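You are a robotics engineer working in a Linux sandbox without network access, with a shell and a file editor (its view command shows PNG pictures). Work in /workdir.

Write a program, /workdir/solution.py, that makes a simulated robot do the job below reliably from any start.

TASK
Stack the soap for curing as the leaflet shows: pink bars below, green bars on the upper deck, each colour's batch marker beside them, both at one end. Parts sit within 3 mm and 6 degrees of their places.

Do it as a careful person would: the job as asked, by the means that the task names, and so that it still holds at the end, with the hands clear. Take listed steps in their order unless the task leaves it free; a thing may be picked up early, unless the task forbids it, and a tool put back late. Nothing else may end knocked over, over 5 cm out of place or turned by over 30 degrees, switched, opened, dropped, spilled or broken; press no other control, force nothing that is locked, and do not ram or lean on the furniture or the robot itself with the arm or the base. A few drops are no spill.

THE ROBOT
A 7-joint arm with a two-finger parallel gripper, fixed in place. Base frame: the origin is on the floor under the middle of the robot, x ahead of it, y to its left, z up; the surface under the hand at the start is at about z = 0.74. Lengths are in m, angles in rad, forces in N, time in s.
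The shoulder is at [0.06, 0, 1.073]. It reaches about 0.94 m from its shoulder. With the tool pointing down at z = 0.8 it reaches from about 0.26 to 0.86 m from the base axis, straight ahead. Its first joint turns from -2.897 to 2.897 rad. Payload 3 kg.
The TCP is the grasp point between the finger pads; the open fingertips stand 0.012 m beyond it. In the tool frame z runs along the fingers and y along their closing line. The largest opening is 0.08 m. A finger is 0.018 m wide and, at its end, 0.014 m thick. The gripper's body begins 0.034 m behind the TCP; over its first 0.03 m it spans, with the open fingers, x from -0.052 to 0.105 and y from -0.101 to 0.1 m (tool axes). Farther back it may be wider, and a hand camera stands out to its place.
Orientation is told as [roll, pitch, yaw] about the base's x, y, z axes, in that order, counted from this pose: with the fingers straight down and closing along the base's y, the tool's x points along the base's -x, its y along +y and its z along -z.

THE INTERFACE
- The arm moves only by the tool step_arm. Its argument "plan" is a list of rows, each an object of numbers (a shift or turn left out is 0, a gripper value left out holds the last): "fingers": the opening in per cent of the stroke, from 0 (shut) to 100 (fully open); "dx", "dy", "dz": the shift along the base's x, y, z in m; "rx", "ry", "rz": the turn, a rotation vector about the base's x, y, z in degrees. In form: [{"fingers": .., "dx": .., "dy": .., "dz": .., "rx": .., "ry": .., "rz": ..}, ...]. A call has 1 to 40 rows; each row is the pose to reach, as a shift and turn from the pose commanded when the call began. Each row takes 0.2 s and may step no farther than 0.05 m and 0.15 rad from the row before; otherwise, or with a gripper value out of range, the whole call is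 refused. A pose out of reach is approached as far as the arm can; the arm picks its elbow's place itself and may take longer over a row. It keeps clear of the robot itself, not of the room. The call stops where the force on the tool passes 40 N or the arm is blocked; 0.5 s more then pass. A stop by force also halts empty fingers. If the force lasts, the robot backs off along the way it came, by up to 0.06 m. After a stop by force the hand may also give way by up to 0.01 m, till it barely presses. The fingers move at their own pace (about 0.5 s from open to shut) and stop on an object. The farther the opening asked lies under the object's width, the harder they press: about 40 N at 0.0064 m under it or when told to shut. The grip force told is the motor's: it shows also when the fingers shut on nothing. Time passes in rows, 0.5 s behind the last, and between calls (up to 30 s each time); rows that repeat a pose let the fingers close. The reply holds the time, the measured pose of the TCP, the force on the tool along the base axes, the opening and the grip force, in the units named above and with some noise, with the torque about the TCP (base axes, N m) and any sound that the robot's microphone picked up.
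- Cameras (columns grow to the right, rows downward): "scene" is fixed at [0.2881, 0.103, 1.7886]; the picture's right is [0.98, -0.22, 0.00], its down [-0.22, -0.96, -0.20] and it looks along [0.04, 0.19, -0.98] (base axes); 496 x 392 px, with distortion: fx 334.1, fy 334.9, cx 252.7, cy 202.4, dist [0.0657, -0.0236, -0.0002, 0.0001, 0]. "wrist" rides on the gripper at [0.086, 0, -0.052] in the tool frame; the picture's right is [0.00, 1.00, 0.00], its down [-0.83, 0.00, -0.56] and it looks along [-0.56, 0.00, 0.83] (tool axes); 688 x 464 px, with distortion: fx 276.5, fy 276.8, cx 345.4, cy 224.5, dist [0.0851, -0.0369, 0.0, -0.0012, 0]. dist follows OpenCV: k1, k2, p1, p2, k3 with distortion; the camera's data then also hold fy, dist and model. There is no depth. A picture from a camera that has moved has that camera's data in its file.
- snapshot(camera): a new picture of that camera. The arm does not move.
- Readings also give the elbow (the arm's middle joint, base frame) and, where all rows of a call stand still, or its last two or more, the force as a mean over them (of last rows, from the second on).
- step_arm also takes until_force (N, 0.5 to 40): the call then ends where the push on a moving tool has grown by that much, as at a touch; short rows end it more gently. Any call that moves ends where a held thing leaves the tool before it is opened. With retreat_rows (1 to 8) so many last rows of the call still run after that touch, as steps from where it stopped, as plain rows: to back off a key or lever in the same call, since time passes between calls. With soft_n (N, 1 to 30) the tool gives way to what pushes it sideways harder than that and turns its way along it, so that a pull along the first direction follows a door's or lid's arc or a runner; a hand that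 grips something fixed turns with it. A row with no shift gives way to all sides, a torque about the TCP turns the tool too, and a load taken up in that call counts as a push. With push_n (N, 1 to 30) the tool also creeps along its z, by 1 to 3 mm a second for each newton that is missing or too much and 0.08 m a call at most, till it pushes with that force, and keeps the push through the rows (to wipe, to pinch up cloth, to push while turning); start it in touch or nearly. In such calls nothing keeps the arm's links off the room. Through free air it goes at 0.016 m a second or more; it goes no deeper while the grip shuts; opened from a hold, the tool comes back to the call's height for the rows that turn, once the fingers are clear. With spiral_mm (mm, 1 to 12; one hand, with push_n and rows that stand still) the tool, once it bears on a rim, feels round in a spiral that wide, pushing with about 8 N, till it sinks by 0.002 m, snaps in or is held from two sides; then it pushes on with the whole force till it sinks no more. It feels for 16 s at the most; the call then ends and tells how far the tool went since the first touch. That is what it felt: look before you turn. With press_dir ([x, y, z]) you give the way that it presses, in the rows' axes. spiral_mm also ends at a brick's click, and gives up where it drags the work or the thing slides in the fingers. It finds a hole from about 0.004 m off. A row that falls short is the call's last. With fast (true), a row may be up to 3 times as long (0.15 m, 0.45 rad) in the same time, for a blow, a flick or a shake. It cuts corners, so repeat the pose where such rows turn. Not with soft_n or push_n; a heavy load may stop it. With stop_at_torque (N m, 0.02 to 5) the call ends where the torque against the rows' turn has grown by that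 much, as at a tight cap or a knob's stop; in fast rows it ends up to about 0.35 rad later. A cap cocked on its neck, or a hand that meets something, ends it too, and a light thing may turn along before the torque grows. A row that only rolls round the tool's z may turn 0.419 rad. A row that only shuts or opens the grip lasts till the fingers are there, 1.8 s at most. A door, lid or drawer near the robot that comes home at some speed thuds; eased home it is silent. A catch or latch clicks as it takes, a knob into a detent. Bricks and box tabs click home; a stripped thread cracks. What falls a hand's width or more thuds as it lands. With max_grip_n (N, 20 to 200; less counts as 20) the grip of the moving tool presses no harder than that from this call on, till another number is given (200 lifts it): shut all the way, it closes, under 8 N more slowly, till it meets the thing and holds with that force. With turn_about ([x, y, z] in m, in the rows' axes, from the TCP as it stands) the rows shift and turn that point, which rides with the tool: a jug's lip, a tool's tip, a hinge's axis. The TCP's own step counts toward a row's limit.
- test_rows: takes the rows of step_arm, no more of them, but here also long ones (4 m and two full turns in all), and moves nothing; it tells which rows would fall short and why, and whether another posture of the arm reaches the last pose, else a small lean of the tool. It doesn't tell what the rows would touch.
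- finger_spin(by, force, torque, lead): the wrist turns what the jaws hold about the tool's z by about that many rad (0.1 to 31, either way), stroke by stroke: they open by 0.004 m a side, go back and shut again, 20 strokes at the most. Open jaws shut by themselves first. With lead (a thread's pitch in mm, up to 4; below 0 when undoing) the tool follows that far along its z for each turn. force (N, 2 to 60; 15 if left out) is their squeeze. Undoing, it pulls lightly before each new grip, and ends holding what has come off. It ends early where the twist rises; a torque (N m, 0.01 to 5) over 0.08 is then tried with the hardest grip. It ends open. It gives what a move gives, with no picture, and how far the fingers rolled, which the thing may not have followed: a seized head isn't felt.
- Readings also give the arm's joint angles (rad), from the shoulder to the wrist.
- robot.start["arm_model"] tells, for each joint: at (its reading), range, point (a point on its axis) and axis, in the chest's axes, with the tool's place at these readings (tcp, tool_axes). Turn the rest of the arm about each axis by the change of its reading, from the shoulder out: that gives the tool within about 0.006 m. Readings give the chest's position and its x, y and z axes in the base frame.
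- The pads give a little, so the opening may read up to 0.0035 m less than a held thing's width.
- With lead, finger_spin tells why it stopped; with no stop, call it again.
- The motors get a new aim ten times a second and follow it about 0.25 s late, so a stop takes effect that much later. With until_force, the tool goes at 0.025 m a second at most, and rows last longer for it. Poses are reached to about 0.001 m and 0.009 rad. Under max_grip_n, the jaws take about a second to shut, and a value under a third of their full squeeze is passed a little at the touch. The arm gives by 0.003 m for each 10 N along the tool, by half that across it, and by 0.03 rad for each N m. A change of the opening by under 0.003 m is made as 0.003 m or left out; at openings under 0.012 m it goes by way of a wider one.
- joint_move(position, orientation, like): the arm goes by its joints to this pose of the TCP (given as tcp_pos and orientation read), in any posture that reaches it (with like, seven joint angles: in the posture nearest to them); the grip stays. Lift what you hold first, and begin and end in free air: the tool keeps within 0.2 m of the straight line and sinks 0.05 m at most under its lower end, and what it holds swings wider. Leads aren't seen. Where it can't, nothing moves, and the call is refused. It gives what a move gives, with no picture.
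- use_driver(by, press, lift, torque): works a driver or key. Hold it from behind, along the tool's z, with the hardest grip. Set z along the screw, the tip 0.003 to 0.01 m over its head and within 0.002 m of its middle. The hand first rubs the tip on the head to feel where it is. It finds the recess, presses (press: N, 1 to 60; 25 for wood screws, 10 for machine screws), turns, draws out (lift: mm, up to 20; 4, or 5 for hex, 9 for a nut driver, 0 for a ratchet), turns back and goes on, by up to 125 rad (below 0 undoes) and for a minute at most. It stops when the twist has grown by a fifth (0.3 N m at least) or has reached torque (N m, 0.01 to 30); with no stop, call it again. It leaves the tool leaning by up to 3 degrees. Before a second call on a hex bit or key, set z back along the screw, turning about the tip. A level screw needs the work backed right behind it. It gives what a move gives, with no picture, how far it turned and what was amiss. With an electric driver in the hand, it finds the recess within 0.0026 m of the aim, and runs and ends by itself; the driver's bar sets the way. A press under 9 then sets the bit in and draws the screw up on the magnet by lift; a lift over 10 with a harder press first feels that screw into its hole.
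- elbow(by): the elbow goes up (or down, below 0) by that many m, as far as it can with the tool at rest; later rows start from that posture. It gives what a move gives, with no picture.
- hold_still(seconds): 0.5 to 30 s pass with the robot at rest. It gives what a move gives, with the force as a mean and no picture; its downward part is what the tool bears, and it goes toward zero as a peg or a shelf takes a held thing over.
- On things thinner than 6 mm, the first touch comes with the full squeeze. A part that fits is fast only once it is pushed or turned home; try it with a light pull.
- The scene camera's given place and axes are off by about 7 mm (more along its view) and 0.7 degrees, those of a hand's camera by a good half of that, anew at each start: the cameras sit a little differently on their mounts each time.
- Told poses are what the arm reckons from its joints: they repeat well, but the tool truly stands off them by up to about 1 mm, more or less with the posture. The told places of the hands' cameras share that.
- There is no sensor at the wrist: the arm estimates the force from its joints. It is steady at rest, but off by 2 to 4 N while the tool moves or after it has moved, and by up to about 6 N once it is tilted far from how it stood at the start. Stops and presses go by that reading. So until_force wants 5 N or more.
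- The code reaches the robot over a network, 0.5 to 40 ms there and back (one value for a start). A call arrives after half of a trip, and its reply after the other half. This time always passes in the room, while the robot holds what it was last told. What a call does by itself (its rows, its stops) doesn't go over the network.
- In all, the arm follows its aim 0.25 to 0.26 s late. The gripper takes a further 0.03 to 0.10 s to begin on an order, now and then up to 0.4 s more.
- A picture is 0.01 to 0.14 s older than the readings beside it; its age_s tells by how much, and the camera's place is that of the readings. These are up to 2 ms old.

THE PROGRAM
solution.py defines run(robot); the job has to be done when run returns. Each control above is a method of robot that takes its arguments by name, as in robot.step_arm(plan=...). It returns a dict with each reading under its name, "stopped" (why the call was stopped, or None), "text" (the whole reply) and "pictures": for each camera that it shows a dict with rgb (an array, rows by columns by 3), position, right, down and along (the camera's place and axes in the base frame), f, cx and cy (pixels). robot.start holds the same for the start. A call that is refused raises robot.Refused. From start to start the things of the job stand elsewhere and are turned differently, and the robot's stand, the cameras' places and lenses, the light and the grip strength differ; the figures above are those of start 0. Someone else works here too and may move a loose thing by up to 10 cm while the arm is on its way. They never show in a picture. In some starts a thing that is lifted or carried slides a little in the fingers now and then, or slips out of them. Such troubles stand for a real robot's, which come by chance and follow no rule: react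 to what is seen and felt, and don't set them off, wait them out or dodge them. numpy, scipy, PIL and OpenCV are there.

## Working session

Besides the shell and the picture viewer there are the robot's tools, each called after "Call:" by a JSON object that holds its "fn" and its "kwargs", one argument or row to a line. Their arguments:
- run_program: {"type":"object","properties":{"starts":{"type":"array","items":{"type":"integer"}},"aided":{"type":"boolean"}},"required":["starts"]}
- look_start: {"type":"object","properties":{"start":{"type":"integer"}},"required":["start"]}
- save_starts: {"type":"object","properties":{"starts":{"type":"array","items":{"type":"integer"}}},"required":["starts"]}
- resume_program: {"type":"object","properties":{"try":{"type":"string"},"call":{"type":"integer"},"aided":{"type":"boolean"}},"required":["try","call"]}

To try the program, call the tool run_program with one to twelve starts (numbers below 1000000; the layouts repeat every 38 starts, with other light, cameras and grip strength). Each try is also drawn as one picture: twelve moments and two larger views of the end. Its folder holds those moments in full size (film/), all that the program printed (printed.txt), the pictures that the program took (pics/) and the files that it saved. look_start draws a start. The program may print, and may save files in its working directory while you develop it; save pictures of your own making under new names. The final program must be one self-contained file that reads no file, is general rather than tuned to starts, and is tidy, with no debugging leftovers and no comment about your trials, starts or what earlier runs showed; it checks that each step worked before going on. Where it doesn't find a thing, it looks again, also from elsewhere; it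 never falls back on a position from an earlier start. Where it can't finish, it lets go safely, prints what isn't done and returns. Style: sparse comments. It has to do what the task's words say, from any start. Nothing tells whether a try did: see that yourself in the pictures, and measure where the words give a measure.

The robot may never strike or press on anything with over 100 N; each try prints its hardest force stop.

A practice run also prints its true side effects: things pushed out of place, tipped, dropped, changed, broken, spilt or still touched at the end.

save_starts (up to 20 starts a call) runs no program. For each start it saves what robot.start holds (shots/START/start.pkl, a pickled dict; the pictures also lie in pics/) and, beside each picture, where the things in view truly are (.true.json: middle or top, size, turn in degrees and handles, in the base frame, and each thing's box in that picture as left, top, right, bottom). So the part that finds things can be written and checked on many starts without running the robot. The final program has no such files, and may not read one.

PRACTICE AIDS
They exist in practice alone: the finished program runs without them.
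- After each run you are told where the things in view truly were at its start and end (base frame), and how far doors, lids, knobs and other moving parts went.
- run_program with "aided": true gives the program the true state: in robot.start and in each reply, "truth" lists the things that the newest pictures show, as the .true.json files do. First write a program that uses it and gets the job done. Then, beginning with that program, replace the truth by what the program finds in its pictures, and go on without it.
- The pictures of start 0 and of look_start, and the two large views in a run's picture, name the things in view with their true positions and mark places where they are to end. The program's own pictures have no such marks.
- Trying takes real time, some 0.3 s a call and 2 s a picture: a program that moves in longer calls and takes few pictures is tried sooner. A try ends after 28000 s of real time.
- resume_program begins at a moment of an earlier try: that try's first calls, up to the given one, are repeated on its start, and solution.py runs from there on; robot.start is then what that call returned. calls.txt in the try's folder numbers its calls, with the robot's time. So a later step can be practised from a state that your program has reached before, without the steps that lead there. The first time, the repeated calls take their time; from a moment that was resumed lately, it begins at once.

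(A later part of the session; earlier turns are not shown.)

```bash
cd /workdir; cat src/c_arm.py src/e_order.py src/dev.py
```

```text
# ---------------------------------------------------------------- the arm

FOLDED = 0.517


def read_pose(reply):
    T = shift(*reply["tcp_pos"])
    T[:3, :3] = Rotation.from_euler("xyz", reply["orientation"]).as_matrix()
    return T @ DOWN


class Kinematics:
    def __init__(self, start):
        model = start["arm_model"]
        chest = np.array(start["chest position"])
        self.at, self.range = np.array(model["at"]), np.array(model["range"])
        self.points = np.array(model["point"]) + chest
        self.axes = np.array(model["axis"]) / norm(model["axis"])[:, None]
        self.shoulder = self.points[0]
        self.tool = read_pose(start)
        wrist = apply(inv(self.tool), self.points[5])
        self.wrist_back, self.wrist_aside = -wrist[2], norm(wrist[:2])
        self.length = norm(self.points[3] - self.shoulder) + norm(self.points[5] - self.points[3])

    def slack(self, tools):
        """By how much the arm would be short of straight at each tool pose."""
        to = tools[..., :3, 3] - self.wrist_back * tools[..., :3, 2] - self.shoulder
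        along = (to * tools[..., :3, 2]).sum(-1)
        return self.length - np.hypot(along, np.sqrt((to ** 2).sum(-1) - along ** 2) - self.wrist_aside)

    def forward(self, q):
        R, t, points, axes = np.eye(3), np.zeros(3), [], []
        for point, axis, angle in zip(self.points, self.axes, q - self.at):
            points.append(R @ point + t)
            axes.append(R @ axis)
            R = R @ cv2.Rodrigues(axis * angle)[0]
            t = points[-1] - R @ point
        T = shift(*t)
        T[:3, :3] = R
        return T @ self.tool, np.array(points), np.array(axes)

    def split(self, T):
        """The tool's yaw, unwrapped to suit the last joint's range, and its lean in the yawed frame."""
        R = T @ DOWN
        w = Rotation.from_matrix(R[:3, :3]).as_quat()
        yaw = 2 * np.arctan2(w[2], w[3])
        middle = self.bearing(T) - self.range[6].mean()
        return middle + wrap(yaw - middle), rotvec(turn(z=-yaw) @ R)

    def bearing(self, T):
        return np.arctan2(T[1, 3] - self.shoulder[1], T[0, 3] - self.shoulder[0])

    def solve(self, T):
        """Joint places and axes of an elbow-up posture for a tool pose, or None where it is out of comfortable reach."""
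        if not 0.001 < self.slack(T) < FOLDED:
            return None
        bearing = self.bearing(T)
        q = np.array([bearing, 0.3, 0, 1.9, 0, 0.9, bearing - self.split(T)[0]])
        low = np.maximum(self.range[:, 0] + 0.12, (-9, -9, -1.0, 0.55, -2.2, -9, -9))
        high = np.minimum(self.range[:, 1] - (0.12, 0.12, 0.12, -0.2, 0.12, 0.2, 0.12), (9, 9, 1.0, 9, 2.2, 9, 9))
        ease = np.array([1, 1, 0.1, 1, 1, 1, 1])
        for _ in range(30):
            now, points, axes = self.forward(q)
            error = np.r_[T[:3, 3] - now[:3, 3], 0.3 * cv2.Rodrigues(T[:3, :3] @ now[:3, :3].T)[0][:, 0]]
            if norm(error) < 7e-4:
                return points, axes
            J, weights = np.c_[np.cross(axes, now[:3, 3] - points), 0.3 * axes].T, ease
            for _ in range(2):
                move = weights * J.T.dot(np.linalg.solve(J * weights @ J.T + 1e-4 * np.eye(6), error))
                weights = ease * ~((q <= low) & (move < 0) | (q >= high) & (move > 0))
            q = np.clip(q + move / max(1, abs(move).max() / 0.5), low, high)
        return None

    def blend(self, A, B, shares):
        """The tool's turns at shares of the way from A to B, going round the way that the last joint allows."""
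        (yaw_a, lean_a), (yaw_b, lean_b) = self.split(A), self.split(B)
        return [turn(z=yaw_a + k * (yaw_b - yaw_a)) @ turn(*(lean_a + k * (lean_b - lean_a))) @ DOWN for k in shares]

    def sweep(self, A, B):
        (yaw_a, lean_a), (yaw_b, lean_b) = self.split(A), self.split(B)
        return np.hypot(yaw_b - yaw_a, norm(lean_b - lean_a))

    def between(self, A, B, stride=0.045, angle=0.13, least=1):
        """Poses from A (left out) to B."""
        way = B[:3, 3] - A[:3, 3]
        n = max(least, int(np.ceil(max(norm(way) / stride, self.sweep(A, B) / angle))))
        shares = np.arange(1, n + 1) / n
        return [shift(*(A[:3, 3] + k * way)) @ R for k, R in zip(shares, self.blend(A, B, shares))]


class Arm:
    def __init__(self, robot):
        self.robot = robot
        self.kinematics = Kinematics(robot.start)
        self.reply = robot.start
        self.aim = self.T

    @property
    def T(self):
        return read_pose(self.reply)

    @property
    def width(self):
        return self.reply["width"]

    def follow(self, poses, opening=None, **options):
        """Runs through the poses, one to a row. Returns why the arm stopped early, or None."""
        for k in range(0, len(poses), 20):
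            part, rows = poses[k:k + 20], []
            for T in part:
                values = np.r_[T[:3, 3] - self.aim[:3, 3], rotvec(T @ inv(self.aim)) / DEG]
                rows.append(dict(zip(("dx", "dy", "dz", "rx", "ry", "rz"), map(float, values))))
                if opening is not None:
                    rows[-1]["fingers"] = float(np.clip(opening / 0.0008, 0, 100))
            try:
                self.reply = self.robot.step_arm(plan=rows, **options)
            except self.robot.Refused as refusal:
                return str(refusal)
            # The commanded pose isn't told: it is tracked from the rows and, in free air, pulled toward the readings.
            error = inv(part[-1]) @ self.T
            distance, angle = apart(part[-1], self.T)
            if self.reply["stopped"] or distance > 0.008 or angle > 0.05:
                self.aim = self.T
                return self.reply["stopped"] or "out of reach"
            pull = 0 if options else 1 if distance > 0.002 or angle > 0.02 else 0.25
            self.aim = part[-1] @ step(pull * np.r_[error[:3, 3], rotvec(error)])
            if "leant on" in self.reply["text"]:
                return "the arm leant on something"
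        return None

    def lift_elbow(self):
        posture = self.kinematics.solve(self.T)
        if posture and norm(posture[0][3] - self.reply["elbow"]) > 0.03:
            try:
                self.reply = self.robot.elbow(by=0.2)
            except self.robot.Refused:
                pass

    def move(self, *goals, stride=0.045, rest=0, **options):
        poses = [self.aim]
        for goal in goals:
            poses += self.kinematics.between(poses[-1], goal, stride)
        return self.follow(poses[1:] + poses[-1:] * rest, **options)

    def grip(self, opening):
        aim = self.aim
        self.follow([aim], opening)
        self.aim = aim


# ---------------------------------------------------------------- choosing the next move

def first(options):
    return next(filter(None, options), None)


class Planner:
    def __init__(self, things, table, kinematics):
        self.things, self.table, self.kinematics, self.barred = things, table, kinematics, []
        self.base, self.deck = (next(t for t in things if t.kind == kind) for kind in ("base", "deck"))

        def level(rack, colour):
            # Every other slot comes first: without neighbours, a bar can be held farther down.
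            return ([Place(rack, shift(HOLE_X, 0, -PEG), PEG, wants=("marker", colour))]
                    + [Place(rack, shift(x, 0, -SLOT_DEPTH), SLOT_DEPTH, wants=("bar", colour)) for x in SLOTS[[5, 3, 1, 4, 2, 0]]])

        posts = [Place(self.base, shift(x, y, -PEG), PEG, ALL_ROUND, ("post", "brown"))
                 for y in (HOLE_Y, -HOLE_Y) for x in (-HOLE_X, HOLE_X)]
        top = Place(self.base, shift(z=POST_BODY + DECK_HEIGHT), PEG, wants=("deck", "wood"))
        self.steps = [level(self.base, "pink"), posts, [top], level(self.deck, "green")]

    def missing(self):
        """The places that are still empty, step by step."""
        return [[p for p in places if not any(t.place is p for t in self.things)] for places in self.steps]

    def space(self, world, *without):
        return Space([t for t in world if t not in without], self.table, self.kinematics, self.barred)

    def direct(self, world, thing, places, limit=np.inf):
        return self.space(world, thing).move(thing, places, limit)

    def parking(self, thing, stance):
        """Places where a thing can wait in one of its resting poses: spare holes, or the roomiest spots on the table."""
        others = [t for t in self.things if t is not thing]
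        if thing.kind in ("marker", "post") and stance == 0:
            racks = [self.deck] * ((thing.colour == "green") == self.deck.done) + [self.base] * (thing.colour == "pink")
            holes = [(t, hole) for t in racks for hole in HOLES]
            holes += [(t, (x, 0, HOLDER_HEIGHT)) for t in others if t.kind == "holder" for x in (-0.048, 0, 0.048)]
            places = [Place(t, shift(x, y, z - PEG), PEG, ALL_ROUND) for t, (x, y, z) in holes if t.upright]
            return [p for p in places if all(t.distance(p.point[None] + (0, 0, 0.025)) > 0.01 for t in self.things)]
        local = level_grid((0, 0), 0.4, 0, 0.02).reshape(-1, 3)
        points, cloud = apply(self.table.T, local), np.vstack([t.cloud for t in others])
        room = np.min([t.distance(points + (0, 0, 0.01)) for t in others], 0).clip(0, 0.11)
        room -= 0.3 * np.maximum(0, abs(norm(points[:, :2] - self.kinematics.shoulder[:2]) - 0.52) - 0.14)
        room = np.minimum(room, self.table.margin(points) - 0.02)
        rests = [RESTS[thing.kind][stance][0] @ turn(z=a) for a in (0, np.pi)[:1 + bool(stance)]]
        places = []
        while room.max() > 0.03 and len(places) < 12:
            k = room.argmax()
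            place = Place(self.table, shift(*local[k]), 0, range(0, 360, 45), cost=1.5 * ramp(room[k], 0.1, 0.03))
            room[norm(points - points[k]) < 0.05] = 0
            near = cloud[norm(cloud - points[k]) < thing.shape.radius + 0.06]
            place.poses = [T @ S for T in place.poses for S in rests if thing.at(self.table.T @ T @ S).distance(near).min(initial=1) > 0.012]
            places += [place] if place.poses else []
        return places

    def park(self, world, thing, suits, stances=None, holding=None):
        """The cheapest move to a waiting place, in the handiest resting pose, at which the thing passes a test, or None."""
        space = self.space(world, thing)
        for stance in range(stances or (1 if thing.upright else len(RESTS[thing.kind]))):
            places = self.parking(thing, stance)
            for _ in range(12):
                move = space.move(thing, places, holding=holding)
                if move is None:
                    break
                if onward := suits(thing.at(move.goal), stance):
                    return move if onward is True else move._replace(then=onward)
                move.place.cost += 2
                move.place.poses = [T for T in move.place.poses if apart(T, move.pose)[1] > 0.8]
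        return None

    def start(self, world, thing, places, stances=None):
        """The first move of bringing a thing to one of the places, if need be by way of stops in ever handier resting poses."""
        move, rest = self.direct(world, thing, places), [t for t in world if t is not thing]
        if move or stances == 0:
            return move
        return self.park(world, thing, lambda t, stance: self.start(rest, t, places, stance), stances)

    def push(self, world, thing):
        space = self.space(world, thing)
        return None if thing.upright or space.can_take(thing) else space.push(thing)

    def covered(self, thing):
        return self.deck.done and thing.done and thing.colour in ("pink", "brown")

    def make_way(self, thing, start, undo=False, wanted=None):
        """A move that takes away something that keeps `start`, a function of the world, from finding a move.

        With `undo`, that may be a thing that is in its place already. `wanted` is the thing that it is all for.
        """
        loose = [t for t in self.things if t.kind in ("bar", "marker", "post") and t not in (thing, wanted)
                 and (not t.done or undo and not self.covered(t))]
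        world = [t for t in self.things if t not in loose]
        move, blockers = start(world), []
        if move is None:
            return None
        for t in sorted(loose, key=lambda t: (not t.done, -norm(t.centre - thing.centre))):
            other = move if self.space(world + [t], thing).allows(move) else start(world + [t])
            if other:
                move, world = other, world + [t]
            else:
                blockers.append(t)

        def out_of_way(t, _):
            return bool(self.space(world + [t], thing).allows(move))

        return (first(self.park(self.things, t, out_of_way) for t in blockers)
                or first(self.make_way(t, lambda world: self.park(world, t, out_of_way), undo, thing) for t in blockers if not wanted))

    def retrieve(self, thing, places):
        """A move toward setting up a thing that has fallen over: in its place if that is due, else anywhere."""
        due = [p for p in places if p.wants == thing.sort][:4 if thing.kind == "post" else 1]
        spare = self.parking(thing, 0)
        for place in spare:
            place.cost += 3

        starts = [lambda world: self.start(world, thing, due + spare), lambda world: self.push(world, thing)]
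        return first(start(self.things) for start in starts) or first(self.make_way(thing, start, undo) for undo in (False, True) for start in starts)

    def look_ahead(self):
        """A move that saves a green thing from ending out of reach beside the finished rack."""
        deck = self.deck.at(self.base.T @ self.steps[2][0].poses[0])
        future = [deck] + [Thing("post", "brown", self.base.T @ p.poses[0]) for p in self.steps[1]]
        future += [t for t in self.things if t.kind not in ("post", "deck")]

        def easy(thing, world):
            place, limit = (self.steps[3][3], 3.8) if thing.kind == "bar" else (self.steps[3][0], 7)
            return self.direct(world, thing, [Place(deck, place.poses[0], place.depth)], limit) is not None

        while gone := [t for t in future if t.colour == "green" and easy(t, future)]:
            future = [t for t in future if t not in gone]
        for thing in [t for t in future if t.colour == "green"]:
            def start(world):
                return self.park(world, thing, lambda t, _: easy(t, [other for other in future if other is not thing]))

            if move := start(self.things) or self.make_way(thing, start):
                return move
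        return None

    def aside(self, held, grasp):
        move = self.park(self.things, held, lambda *_: True, len(RESTS[held.kind]), grasp)
        if move is None:
            raise Failure(f"there is no room for putting down the {held}")
        return move

    def next_move(self, held, grasp):
        number, places = next((k, places) for k, places in enumerate(self.missing()) if places)
        if held:
            goals = [p for p in places if p.wants == held.sort][:1]
            return self.space(self.things, held).move(held, goals, holding=grasp) or self.aside(held, grasp)
        for thing in self.things:
            if thing.strayed and not thing.upright and (move := self.retrieve(thing, places)):
                return move
        if number in (1, 2) and (move := self.look_ahead()):
            return move
        errands = [(place, [t for t in self.things if t.sort == place.wants and not t.done])
                   for k, place in enumerate(places) if place.wants not in [p.wants for p in places[:k]]]
        for place, things in errands:
            move, limit = None, np.inf
            for thing in things:
                carry = 2 * norm(thing.centre - place.point)
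                if better := self.direct(self.things, thing, [place], limit - carry):
                    move, limit = better, better.cost + carry
            if move:
                return move
        pairs = [(thing, place) for place, things in errands[::-1] for thing in things]
        move = (first(self.start(self.things, thing, [place]) for thing, place in pairs)
                or first(self.make_way(thing, lambda world: self.start(world, thing, [place])) for thing, place in pairs)
                or first(self.retrieve(thing, places) for thing, _ in pairs if not thing.upright))
        if move:
            return move
        raise Failure(f"there is no room or reach for moving the {errands[0][1][0]}")


# ---- development wrapper
import pickle as _pk, time as _tm
_LINES = []
DROP = {}
def _fmt(v):
    if isinstance(v, (float, np.floating)): return '%.2f' % v
    if isinstance(v, tuple) and len(v) == 2 and isinstance(v[0], float): return '%.1fmm/%.1f°' % (1000 * v[0], v[1] / DEG)
    if isinstance(v, (list, np.ndarray)): return '(' + ' '.join('%.1f' % x for x in v) + ')'
    return str(v)
def log(tag, thing, **kw):
    _LINES.append('[%d] %s %s ' % (len(_REC.log) - 1, tag, thing) + ' '.join(k + '=' + _fmt(v) for k, v in kw.items()))
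_print = print
def print(*a):
    _LINES.append('[%d] ** ' % (len(_REC.log) - 1) + ' '.join(map(str, a))); _print(_LINES[-1][:200])
class _Rec:
    def __init__(s, robot):
        s._r = robot; s.start = robot.start; s.Refused = robot.Refused; s.log = [('start', {}, s._slim(robot.start))]; s.job = None
    def _slim(s, r):
        r = dict(r); r['pictures'] = {k: {a: (cv2.imencode('.png', b)[1] if a == 'rgb' else b) for a, b in p.items()} for k, p in r.get('pictures', {}).items()}
        return r
    def _drop(s, kw):
        j, plan = s.job, kw['plan']
        if 'rng' not in s.__dict__: s.rng = np.random.default_rng(int(1e4 * abs(s.start['pictures']['wrist']['f'])))
        if not j.held or len(plan) < 6 or 'until_force' in kw or s.rng.random() > DROP.get(j.held.kind, 0): return None
        k = s.rng.integers(1, len(plan) - 1); rows = [dict(r) for r in plan[:k + 2]]
        for r in rows[k:]: r['fingers'] = min(100, (j.arm.width + 0.004) / 0.0008)
        r = s._r.step_arm(plan=rows); print('DROP', j.held, 'row', k, 'of', len(plan), np.round(r['tcp_pos'], 3))
        s._r.hold_still(seconds=0.5)
        r = s._r.step_arm(plan=[{'fingers': 0}]); r['stopped'] = 'the held thing left the tool' if r['width'] < 0.005 else 'dev'
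        return r
    def __getattr__(s, name):
        def call(**kw):
            r = s._drop(kw) if name == 'step_arm' and DROP else None
            r = r or getattr(s._r, name)(**kw); s.log.append((name, kw, s._slim(r))); j = s.job
            if name == 'snapshot' and j:
                s.log[-1][2]['state'] = dict(things=[(t.kind, t.colour, t.T.copy(), t.done) for t in j.things], moves=j.moves, held=j.things.index(j.held) if j.held else None,
                                             fix=j.fix, cast=j.cast, table=j.planner.table.T if j.planner else None)
            if r.get('stopped') and 'as much as was asked' not in r['stopped']: print('STOP', r['stopped'])
            for k in r:
                if 'sound' in k or 'hear' in k: _LINES.append('[%d] SOUND %s' % (len(s.log) - 1, r[k]))
            return r
        return call
_init = Job.__init__
def _new_init(self, robot):
    _init(self, robot); robot.job = self
Job.__init__ = _new_init
_run = run
def run(robot):
    global _REC
    _REC = rec = _Rec(robot); t0 = _tm.time()
    try: _run(rec)
    finally:
        _pk.dump(rec.log, open('log.pkl', 'wb')); open('log.txt', 'w').write('\n'.join(_LINES) + '\n')
        _print('%d calls, %d pictures, %.0f s, cpu %.0f s' % (len(rec.log), sum(e[0] == 'snapshot' for e in rec.log), _tm.time() - t0, _tm.process_time()))
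```

```bash
cd /workdir; cat src/d_plan.py
```

```text
# ---------------------------------------------------------------- clearance, grasps and routes

AMPLE, TIGHT, RUN_UP = 0.025, 0.004, 0.003
ALL_ROUND = range(0, 360, 30)
CORNERS = np.array(list(itertools.product((0, 1), repeat=3)))


def box_points(boxes, spacing):
    return np.array([p for spans in boxes for p in itertools.product(*(np.linspace(a, b, 2 + int((b - a) / spacing)) for a, b in spans))])


FINGERTIPS = box_points(hand_boxes(0)[:10], 0.02)
HAND_CORE = np.array([(*p, 1) for spans in hand_boxes(0)[10:] + (0.007, -0.007)
                      for p in itertools.product(*(np.linspace(a, b, 2 + int((b - a) / 0.03)) for a, b in spans[:2]), spans[2, 1:])])


def box_gaps(points, boxes):
    near = points[((points > boxes[..., 0].min(0) - AMPLE) & (points < boxes[..., 1].max(0) + AMPLE)).all(1)]
    outside = np.maximum(np.maximum(boxes[:, None, :, 0] - near, near - boxes[:, None, :, 1]), 0)
    return np.sqrt((outside ** 2).sum(-1).min(1, initial=AMPLE ** 2))


# The tool's pose in the thing's frame and the room that the thing takes between the fingers, before and after they shut.
Grasp = namedtuple("Grasp", "before span after width cost")


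class Place:
    """Where a thing can stand: equally good poses on a support, into which it sinks by `depth`."""

    def __init__(self, support, pose, depth, yaws=(0, 180), wants=None, cost=0.0):
        self.support, self.depth, self.wants, self.cost = support, depth, wants, cost
        self.poses = [pose @ turn(z=a * DEG) for a in yaws]

    @property
    def point(self):
        return (self.support.T @ self.poses[0])[:3, 3]


class Move(namedtuple("Move", "cost thing grasp place pose then", defaults=[None])):
    """A thing is taken and put down; `then` is its next move, if this one only leads up to that."""

    @property
    def goal(self):
        return self.place.support.T @ self.pose


class Push(namedtuple("Push", "thing tool way")):
    """The shut fingers push a thing along a level way, from a tool pose given in its frame."""

    @property
    def goal(self):
        return shift(*self.way) @ self.thing.T


def cheapest(costs):
    return np.argsort(costs)[:np.isfinite(costs).sum()]


def either(*values):
    return sorted({s * v for v in values for s in (-1, 1)}, key=abs)


def grasps(kind):
    """All ways of holding a kind of thing. A standing marker may be met askew: fingers on its faces straighten it."""
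    sides, all_round, square, ways = (90, -90), range(-180, 180, 15), [(0, 0)], []
    if kind == "bar":
        for y, z in itertools.product(either(0, 0.012, 0.024, 0.035), (0.007, 0.020, 0.033, 0.0455, 0.0585)):
            shallow = min(0.044 - abs(y), z, 0.0655 - z) < 0.015
            ways.append((shift(0, y, z), sides, all_round, square, 0.026, 1.2 * shallow))
        ways += [(shift(x, y, 0.033) @ turn(y=90 * DEG), sides, all_round, square, 0.066, 0.5)
                 for x in (-0.005, 0.005) for y in (0, -0.02, 0.02, -0.032, 0.032)]
    elif kind == "marker":
        leaning, lying = either(0, 10, *range(20, 71, 5)), either(*range(40, 76, 5), 95)
        for y, z in [(0, 0.038)] + [(y, 0.043) for y in either(0, 0.011, 0.019)]:
            askew = list(itertools.product(either(0, 15, 30, 42) if abs(y) < 0.015 else either(0, 15), either(0, 16, 28)))
            ways.append((shift(0, y, z), sides, leaning, askew, 0.012, 40 * abs(y) + 60 * (z - 0.034)))
        for x, z in itertools.product(either(0, 0.008), (0.034, 0.040, 0.046)):
            askew = list(itertools.product(either(0, 10), either(0, 10)))
            ways.append((shift(x, 0, z), (0, 180), leaning, askew, 0.044, 80 * abs(x) + 60 * (z - 0.034)))
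        for x, z in itertools.product(either(0.006, 0.009), (0.027, 0.034, 0.040, 0.046)):
            ways.append((shift(x, 0, z), (0, 180), lying, square, 0.044, 80 * abs(x) + 60 * abs(z - 0.040)))
        ways += [(shift(s * 0.009, 0, 0.0255) @ turn(y=s * 90 * DEG), sides, either(0, 15, 30), square, 0.051, 2) for s in (-1, 1)]
    elif kind == "post":
        ways += [(turn(z=a * DEG) @ shift(x, 0, z), (0,), range(-90, 91, 15), square, 0.018, 100 * abs(x) + 30 * (0.095 - z))
                 for x in either(0, 0.008) for z in (0.095, 0.078, 0.061) for a in ALL_ROUND]
    else:
        ways += [(shift(0, y, -0.0042), sides, (0,), square, 0.017, 100 * abs(y)) for y in either(0, 0.005)]
        ways += [(shift(0, 0, -0.002), sides, either(10, 20), square, 0.017, 1)]
    found = []
    for T, yaws, pitches, askew, width, cost in ways:
        for yaw, pitch in itertools.product(yaws, pitches):
            across, down = T @ turn(z=yaw * DEG), DOWN @ turn(y=pitch * DEG)
            if box_gaps(apply(inv(across @ down), SHAPES[kind].cloud[::3]), hand_boxes(width)[10:]).min() > 0.006:
                for twist, roll in askew:
                    before = across @ turn(z=twist * DEG) @ turn(x=roll * DEG) @ down
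                    span = 2 * abs(apply(inv(before), SHAPES[kind].solids[0].corners)[:, 1]).max() if twist or roll else width
                    extra = (0.5 + abs(twist) / 20) * bool(twist) + (roll / 11) ** 2
                    found.append(Grasp(before, span, across @ down, width, cost + extra))
    if kind == "post":
        # Either end can become the top.
        found += [g._replace(before=shift(z=2 * PEG + POST_BODY) @ turn(x=np.pi) @ g.before) for g in found]
    return found


GRASPS = {kind: grasps(kind) for kind in ("bar", "marker", "post", "deck")}
SQUARE = {kind: [np.array(v) for v in zip(*((g.before, g.width) for g in ways if g.span == g.width))] for kind, ways in GRASPS.items()}


class Space:
    """The free room among things, above the table and before the wall behind it."""

    def __init__(self, things, table, kinematics, barred=()):
        self.things, self.clouds = things, [t.cloud for t in things]
        self.bounds = np.array([(c.min(0), c.max(0)) for c in self.clouds]).reshape(-1, 2, 3)
        self.table, self.kinematics, self.barred = table, kinematics, barred
        self.rated = {}
        self.relief, cloud = np.full((200, 200), TABLE + 0.007), np.vstack(self.clouds)
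        np.maximum.at(self.relief, self.cells(cloud), cloud[:, 2])

    def cells(self, points):
        index = ((points - self.table.T[:3, 3]) / 0.008 + 100).astype(int).clip(0, 199)
        return index[..., 0], index[..., 1]

    def near(self, points, reach):
        low, high = points.min(0) - reach, points.max(0) + reach
        met = ((self.bounds[:, 0] < high) & (self.bounds[:, 1] > low)).all(1)
        cloud = np.vstack([c for c, m in zip(self.clouds, met) if m] + [np.zeros(3)])
        return cloud[cloud[:, 2] > low[2]]

    def gaps(self, T, boxes, floor=TABLE):
        corners = apply(T, boxes[:, np.arange(3), CORNERS])
        lowest = corners[..., 2].min(1)
        to_wall = self.table.half[1] + 0.015 - apply(inv(self.table.T), corners)[..., 1].max(1)
        return np.min([box_gaps(apply(inv(T), self.near(corners.reshape(-1, 3), AMPLE)), boxes), lowest - floor, to_wall], 0)

    def reaches(self, T):
        """Whether the arm can take this pose with its forearm and wrist clear."""
        posture = self.kinematics.solve(T)
        if posture is None or any(d < 0.02 and a < 0.25 for d, a in (apart(T, B) for B in self.barred)):
            return False
        joints, axes = posture
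        balls = [(joints[5] - s * axes[4], 0.08) for s in (0, 0.08, 0.16, 0.24, 0.32)] + [(joints[6], 0.07)]
        # The forearm bulges to one side.
        balls += [(joints[5] - s * axes[4] + 0.08 * axes[5], 0.066) for s in (0, 0.06, 0.12, 0.17)]
        return all(p[2] - r > TABLE and (norm(self.near(p[None], r) - p) > r).all() for p, r in balls)

    def room(self, T, width, thing):
        """The room left when coming down to a tool pose round a thing, and the opening that leaves most."""
        body, own, room = hand_boxes(0)[10:], thing.cloud[::2], AMPLE
        poses = [backed(T, rise) for rise in (0, 0.015, 0.035, 0.06)]
        for P in poses:
            room = min(room, self.gaps(P, body).min())
            if room < TIGHT:
                return room, None
        room = min(room, *(box_gaps(apply(inv(P), own), body).min() + 0.003 for P in poses[:3]))
        options = [(min(extra / 2, *(self.gaps(P, hand_boxes(width + extra)[:10]).min() for P in poses[:3])) + 0.003, width + extra)
                   for extra in (min(0.016, 0.08 - width), 0.010, 0.0045)]
        return min(room, max(options)[0]), max(options)[1]

    def rate(self, T, width, thing):
        """The cost of the narrowness round a tool pose, inf where the hand can't go there, and the opening to use."""
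        key = (np.round(T, 4) + 0).tobytes(), width
        if key not in self.rated:
            room, opening = self.room(T, width, thing)
            fine = room >= TIGHT and self.reaches(T) and self.reaches(backed(T, 0.08))
            self.rated[key] = (max(0, 0.010 - room) / 0.004) ** 2 if fine else np.inf, opening
        return self.rated[key]

    def strain(self, tools, middles):
        """What leaning, stretching, turning the camera away and holding off the middle cost; inf where plainly blocked."""
        lean = np.arccos(np.clip(-tools[..., 2, 2], -1, 1))
        slack = self.kinematics.slack(tools)
        out = tools[..., :2, 3] - self.kinematics.shoulder[:2]
        side = tools[..., :2, 1]
        turned = np.arctan2(-(out * side).sum(-1), out[..., 0] * side[..., 1] - out[..., 1] * side[..., 0])
        cost = (lean / 0.55) ** 2 + ramp(slack, 0.012, 0) + (turned / 3) ** 2 + (norm(tools[..., :2, 3] - middles[..., :2]) / 0.04) ** 2
        fine = (lean < 76 * DEG) & (abs(tools[..., 2, 1]) < 0.6) & (slack > 0.001) & (slack < FOLDED)
        core = (tools[fine, :3] @ HAND_CORE.T).transpose(0, 2, 1)
        fine[fine] = (core[..., 2] > self.relief[self.cells(core)]).all(1)
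        return np.where(fine, cost, np.inf)

    def fits(self, thing, place, pose):
        there = thing.at(place.support.T @ pose)
        return not any(there.overlaps(t) for t in self.things if not t.done and t is not place.support)

    def move(self, thing, places, limit=np.inf, holding=None):
        """The cheapest way of bringing a thing to one of the places, or None."""
        targets = [(place, pose) for place in places for pose in place.poses if self.fits(thing, place, pose)]
        if not targets:
            return None
        standing = thing.upright and thing.T[2, 3] < TABLE + 0.002
        ways, best = [holding] if holding else [g for g in GRASPS[thing.kind] if standing or g.span == g.width], None
        first = np.array([g.cost for g in ways], float)
        if not holding:
            first += self.strain(thing.T @ np.array([g.before for g in ways]), thing.centre)
        goals = np.array([place.support.T @ pose for place, pose in targets])
        middles = (goals @ np.append(thing.shape.centre, 1))[:, :3]
        for i in cheapest(first):
            grasp = ways[i]
            if not first[i] < limit:
                break
            costs = first[i] + self.strain(goals @ grasp.after, middles) + [place.cost for place, _ in targets]
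            if costs.min() < limit and not holding:
                costs += self.rate(thing.T @ grasp.before, grasp.span, thing)[0]
            for k in np.argsort(costs):
                if not costs[k] < limit:
                    break
                cost = costs[k] + self.rate(goals[k] @ grasp.after, grasp.width, thing.at(goals[k]))[0]
                if cost < limit:
                    limit, best = cost - 0.05, Move(cost, thing, grasp, *targets[k])
        return best

    def can_take(self, thing, limit=np.inf):
        tools = thing.T @ SQUARE[thing.kind][0]
        return any(self.rate(tools[i], SQUARE[thing.kind][1][i], thing)[0] < limit for i in cheapest(self.strain(tools, thing.centre))[:60])

    def frees(self, thing, way):
        """Whether a thing can be taken once it has gone a way, and also if it falls short."""
        return all(self.can_take(thing.at(shift(*(k * way)) @ thing.T), 1) for k in (1, 1 - 0.012 / norm(way)))

    def slides(self, thing, ways):
        """How far a thing can slide along each row of ways, which begin at nought; it may graze what it lies against."""
        points = thing.cloud[::len(thing.shape.cloud) // 150] + ways[:, :, None]
        margin = self.table.margin(points).min(-1)
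        free = margin > min(margin[0, 0] - 0.001, 0.02)
        for other in self.things:
            if norm(other.centre - thing.centre) < other.shape.radius + thing.shape.radius + 0.2:
                gap = (abs(apply(inv(other.T), points) - other.shape.centre) - other.shape.half).max(-1).min(-1)
                free &= gap > min(gap[0, 0] - 0.003, 0.002)
        return np.minimum.accumulate(free, 1)

    def sweeps(self, T, way):
        """Whether the shut hand can come down to a tool pose, go along a level way and leave again."""
        end, shut = shift(*way) @ T, hand_boxes(0)
        poses = self.kinematics.between(end, T, 0.012) + [backed(P, rise) for P in (T, end) for rise in (0, 0.02, 0.04, 0.06)]
        gaps = (self.gaps(P, shut) for P in poses)
        return all(g[:10].min() > 0.0015 and g[10:].min() > TIGHT for g in gaps) and all(map(self.reaches, (T, end, backed(T, 0.06))))

    def pushers(self, thing, ahead):
        """Tool poses with the shut fingertips just behind a thing, the handiest first."""
        frame = shift(*thing.centre[:2]) @ turn(z=ahead)
        cloud, tools, costs = apply(inv(frame), thing.cloud), [], []
        for yaw, pitch in itertools.product(ALL_ROUND, either(0, 15, 30, 45)):
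            R = turn(z=yaw * DEG) @ DOWN @ turn(y=pitch * DEG)
            tips = apply(R, FINGERTIPS)
            for aside, z in itertools.product(either(0, 0.006, 0.0115 * (yaw % 180 == 0)), TABLE + np.array([0.003, 0.009, 0.0155, 0.0205, 0.031])):
                T = shift(0, aside - (R @ (0, 0, 0.012, 1))[1], z - tips[:, 2].min()) @ R
                points = apply(T, FINGERTIPS)
                met = cloud[(cloud[:, 2] > z - 0.001) & (abs(cloud[:, 1] - aside) < 0.017)]
                top = met[:, 2].max(initial=0)
                if top > z + 0.002:
                    tools.append(frame @ shift(met[:, 0].min() - points[points[:, 2] < top + 0.002, 0].max() - RUN_UP) @ T)
                    costs.append(0.006 / (top - z) + 50 * abs(aside) + 0.5 * (yaw % 90 > 0))
        tools = np.reshape(tools, (-1, 4, 4))
        tools = tools[cheapest(self.strain(tools, tools[:, :3, 3]) + costs)]
        return list(itertools.islice((T for T in tools if self.sweeps(T, np.zeros(3))), 12))

    def push(self, thing):
        """The handiest way of pushing a lying thing along one of its axes to where it can be taken, or None."""
        long = thing.T[:2, thing.shape.half.argmax()] if thing.kind == "post" else max(thing.T[:2, 1:3].T, key=norm)
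        axes = np.arctan2(long[1], long[0]) + np.arange(4) * np.pi / 2
        angles, lengths = (axes[:, None] + np.arange(-20, 21, 5) * DEG).ravel(), np.arange(0, 0.19, 0.007)
        ways = lengths[:, None] * np.c_[np.cos(angles), np.sin(angles), 0 * angles][:, None]
        costs = np.where(self.slides(thing, ways) & (lengths > 0.02), lengths + 0.1 * abs(wrap(4 * (angles - axes[0])) / 4)[:, None], np.inf)
        tools = [self.pushers(thing, ahead) if np.isfinite(part).any() else [] for ahead, part in zip(axes, np.split(costs, 4))]
        costs[np.repeat([not found for found in tools], 9)] = np.inf
        while np.isfinite(costs).any():
            i, k = np.unravel_index(costs.argmin(), costs.shape)
            costs[norm(ways - ways[i, k]) < 0.015] = np.inf
            if self.frees(thing, ways[i, k]):
                for T in tools[i // 9]:
                    if self.allows(move := Push(thing, inv(thing.T) @ T, ways[i, k])):
                        return move
        return None

    def allows(self, move):
        thing, there = move.thing, move.thing.at(move.goal)
        if isinstance(move, Push):
            return (self.sweeps(thing.T @ move.tool, move.way) and self.slides(thing, np.linspace(0, move.way, 20)[None]).all()
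                    and self.frees(thing, move.way))
        grasp = move.grasp
        return (self.fits(thing, move.place, move.pose) and self.rate(thing.T @ grasp.before, grasp.span, thing)[0] < np.inf
                and self.rate(move.goal @ grasp.after, grasp.width, there)[0] < np.inf and (not move.then or self.allows(move.then)))

    def route(self, A, B, opening, load=None):
        """Rows from A up, across and down to B, for the hand and a load (its shape and its pose in the hand), or None."""
        boxes, between = hand_boxes(opening), self.kinematics.between

        def gap(T, floor=TABLE, sag=0.0):
            hand = self.gaps(T, boxes, floor).min()
            return min(hand, self.gaps(shift(z=-sag) @ T @ load[1], load[0].boxes, floor).min()) if load else hand

        def in_front(T):
            return shift(*(-max(0, (inv(self.table.T) @ T)[1, 3] + 0.03) * self.table.T[:3, 1])) @ T

        def raised(T, height):
            return next(filter(self.reaches, (at_height(T, z) for z in np.arange(height, T[2, 3], -0.025))), T)

        halfway = between(A, B, 9, 9, 2)[0]
        centred = shift(*(apply(self.table.T, (0, -0.08, 0)) - halfway[:3, 3])) @ halfway
        for easing, height in itertools.product((9, 0.1), np.arange(max(A[2, 3], B[2, 3]), 1.25, 0.025)):
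            ends = [raised(T, height) for T in (A, B)]
            gaps = np.array([gap(T, TABLE + 0.06, 0.008) for T in ends])
            if gaps.min() < (0.018 if easing > 1 else 0.003):
                continue
            if not all(gap(T) > 0.0005 for P, Q in zip((A, B), ends) for T in between(P, Q, 0.02)):
                continue

            def clear(T):
                return gap(T, TABLE + 0.06, 0.008) > min(0.018, *(gaps - 0.002 + easing * norm(np.array(ends)[:, :3, 3] - T[:3, 3])))

            for vias in ([], [in_front(A), in_front(B)], [in_front(A), centred, in_front(B)]):
                stops = ends[:1] + [raised(T, height) for T in vias] + ends[1:]
                across = [T for P, Q in zip(stops, stops[1:]) for T in between(P, Q, 0.022, 0.1)]
                if all(clear(T) for T in across) and all(self.reaches(T) for T in across[::2]):
                    stops = [A] + stops + [B]
                    legs = [between(P, Q) for P, Q in zip(stops, stops[1:]) if max(apart(P, Q)) > 2e-4]
                    return [T for leg in legs for T in leg + leg[-1:]]
        return None

    def clear_heights(self, frame, spots, clouds):
        """For each cloud that rides with the tool, the lowest tool height at each spot (whole cells from a level frame)."""
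        cell, half = 0.004, 300
        ground = apply(inv(self.table.T) @ frame, level_grid((0, 0), half * cell, 0, cell).swapaxes(0, 1))
        relief, cloud = np.where(ground[..., 1] > self.table.half[1], 2.0, TABLE), np.vstack(self.clouds)
        np.maximum.at(relief, tuple(np.round(apply(inv(frame), cloud)[:, :2] / cell + half).astype(int).T), cloud[:, 2])
        relief = cv2.dilate(relief, cv2.getStructuringElement(cv2.MORPH_ELLIPSE, (7, 7))).astype(np.float32)
        flat, heights = np.array([len(relief), 1]), []
        for points in clouds:
            points = points[np.argsort(points[:, 2])] @ frame[:3, :3]
            offsets, lowest = np.unique(np.round(points[:, :2] / cell).astype(int) @ flat, return_index=True)
            under = relief.take(((spots + half) @ flat)[:, None] + offsets, mode="clip")
            heights.append((under - points[lowest, 2].astype(np.float32)).max(1))
        return np.array(heights, float)

    def low_route(self, A, B, opening, load):
        """Rows from A to B that keep a load low and away from the table's edges, where a fall does least harm, or None."""
        kinematics, boxes = self.kinematics, hand_boxes(opening)
        sweep = kinematics.sweep(A, B)
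        shares = np.linspace(0, 1, 2 + int(sweep / 0.2))
        turns = np.array(kinematics.blend(A, B, shares))
        frame = shift(*B[:2, 3]) @ turn(z=np.arctan2(B[1, 1], B[0, 1]))
        cells = np.argwhere(np.ones((141, 141))) - 70
        spots = apply(frame, np.c_[0.012 * cells, np.zeros(len(cells))])
        cells, spots = (a[self.table.holds(spots, -0.02)] for a in (cells, spots))
        hand, body = box_points(boxes, 0.012), apply(load[1], load[0].cloud)
        clouds = [np.vstack([apply(R, hand) - (0, 0, 0.018), apply(R, body) - (0, 0, 0.03)]) for R in turns]
        tools = np.repeat(turns[:, None], len(spots), 1)
        tools[..., :3, 3] = spots
        tools[..., 2, 3] = self.clear_heights(frame, 3 * cells, clouds)
        slack = kinematics.slack(tools)
        k, i = np.nonzero((slack > 0.003) & (slack < FOLDED - 0.005))
        if len(k) < 100:
            return None
        nodes, z = np.c_[k, cells[i]], tools[k, i, 2, 3]
        a, b = cKDTree(nodes).query_pairs(1.8, output_type="ndarray").T
        beside = z.copy()
        np.maximum.at(beside, np.r_[a, b], z[np.r_[b, a]])
        fall = (z + beside) / 2 + np.array([apply(R, body)[:, 2].min() for R in turns])[k] - TABLE
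        risk = (1 + (fall / 0.04) ** 2) * (1 + 4 * ramp(self.table.margin(spots)[i] - 0.6 * fall, 0.06, 0))
        lengths = norm((nodes[a] - nodes[b]) * (0.03, 0.012, 0.012)) + abs(z[a] - z[b])
        graph = sparse.coo_matrix((lengths * (risk[a] + risk[b]), (a, b)), (len(z), len(z)))
        ends = [np.r_[n, (inv(frame) @ T)[:2, 3] / 0.012] for n, T in ((0, A), (len(turns) - 1, B))]
        path, last = [norm(nodes - ends[0]).argmin()], norm(nodes - ends[1]).argmin()
        onward = sparse.csgraph.dijkstra(graph, False, last, True)[1]
        while onward[path[-1]] >= 0:
            path.append(onward[path[-1]])
        if norm(nodes[[path[0], path[-1]]] - ends).max() > 0.9:
            return None
        track = np.c_[shares[k], spots[i, :2], z][path[:1] + path + path[-1:]]
        track[:, 3] = ndimage.grey_closing(ndimage.maximum_filter1d(track[:, 3], 3), 11, mode="nearest")
        track[:, :3] = ndimage.gaussian_filter1d(track[:, :3], 1.2, 0, mode="nearest")
        track[[0, -1]] = [(n, *T[:2, 3], max(T[2, 3], track[-n, 3])) for n, T in ((0, A), (1, B))]
        moves = np.diff(track, axis=0)
        times = np.r_[0, np.cumsum(np.maximum(norm(moves[:, 1:]) / 0.03, abs(moves[:, 0]) * sweep / 0.12) + 1e-6)]

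        def poses(count):
            values = np.array([np.interp(np.linspace(0, times[-1], count + 1), times, column) for column in track.T])
            return [shift(*p) @ R for p, R in zip(values[1:].T, kinematics.blend(A, B, values[0]))]

        def gap(T):
            return min(self.gaps(T, boxes).min(), self.gaps(T @ load[1], load[0].boxes).min())

        across, least = poses(int(times[-1]) + 1), min(0.008, gap(A), gap(B)) - 0.003
        up, down = kinematics.between(A, across[0], 0.03), kinematics.between(across[-1], B, 0.03)
        if all(gap(T) > least for T in up + poses(2 * len(across)) + down) and all(self.reaches(T) for T in across):
            return up + across + across[-1:] + down + down[-1:]
        return None
```

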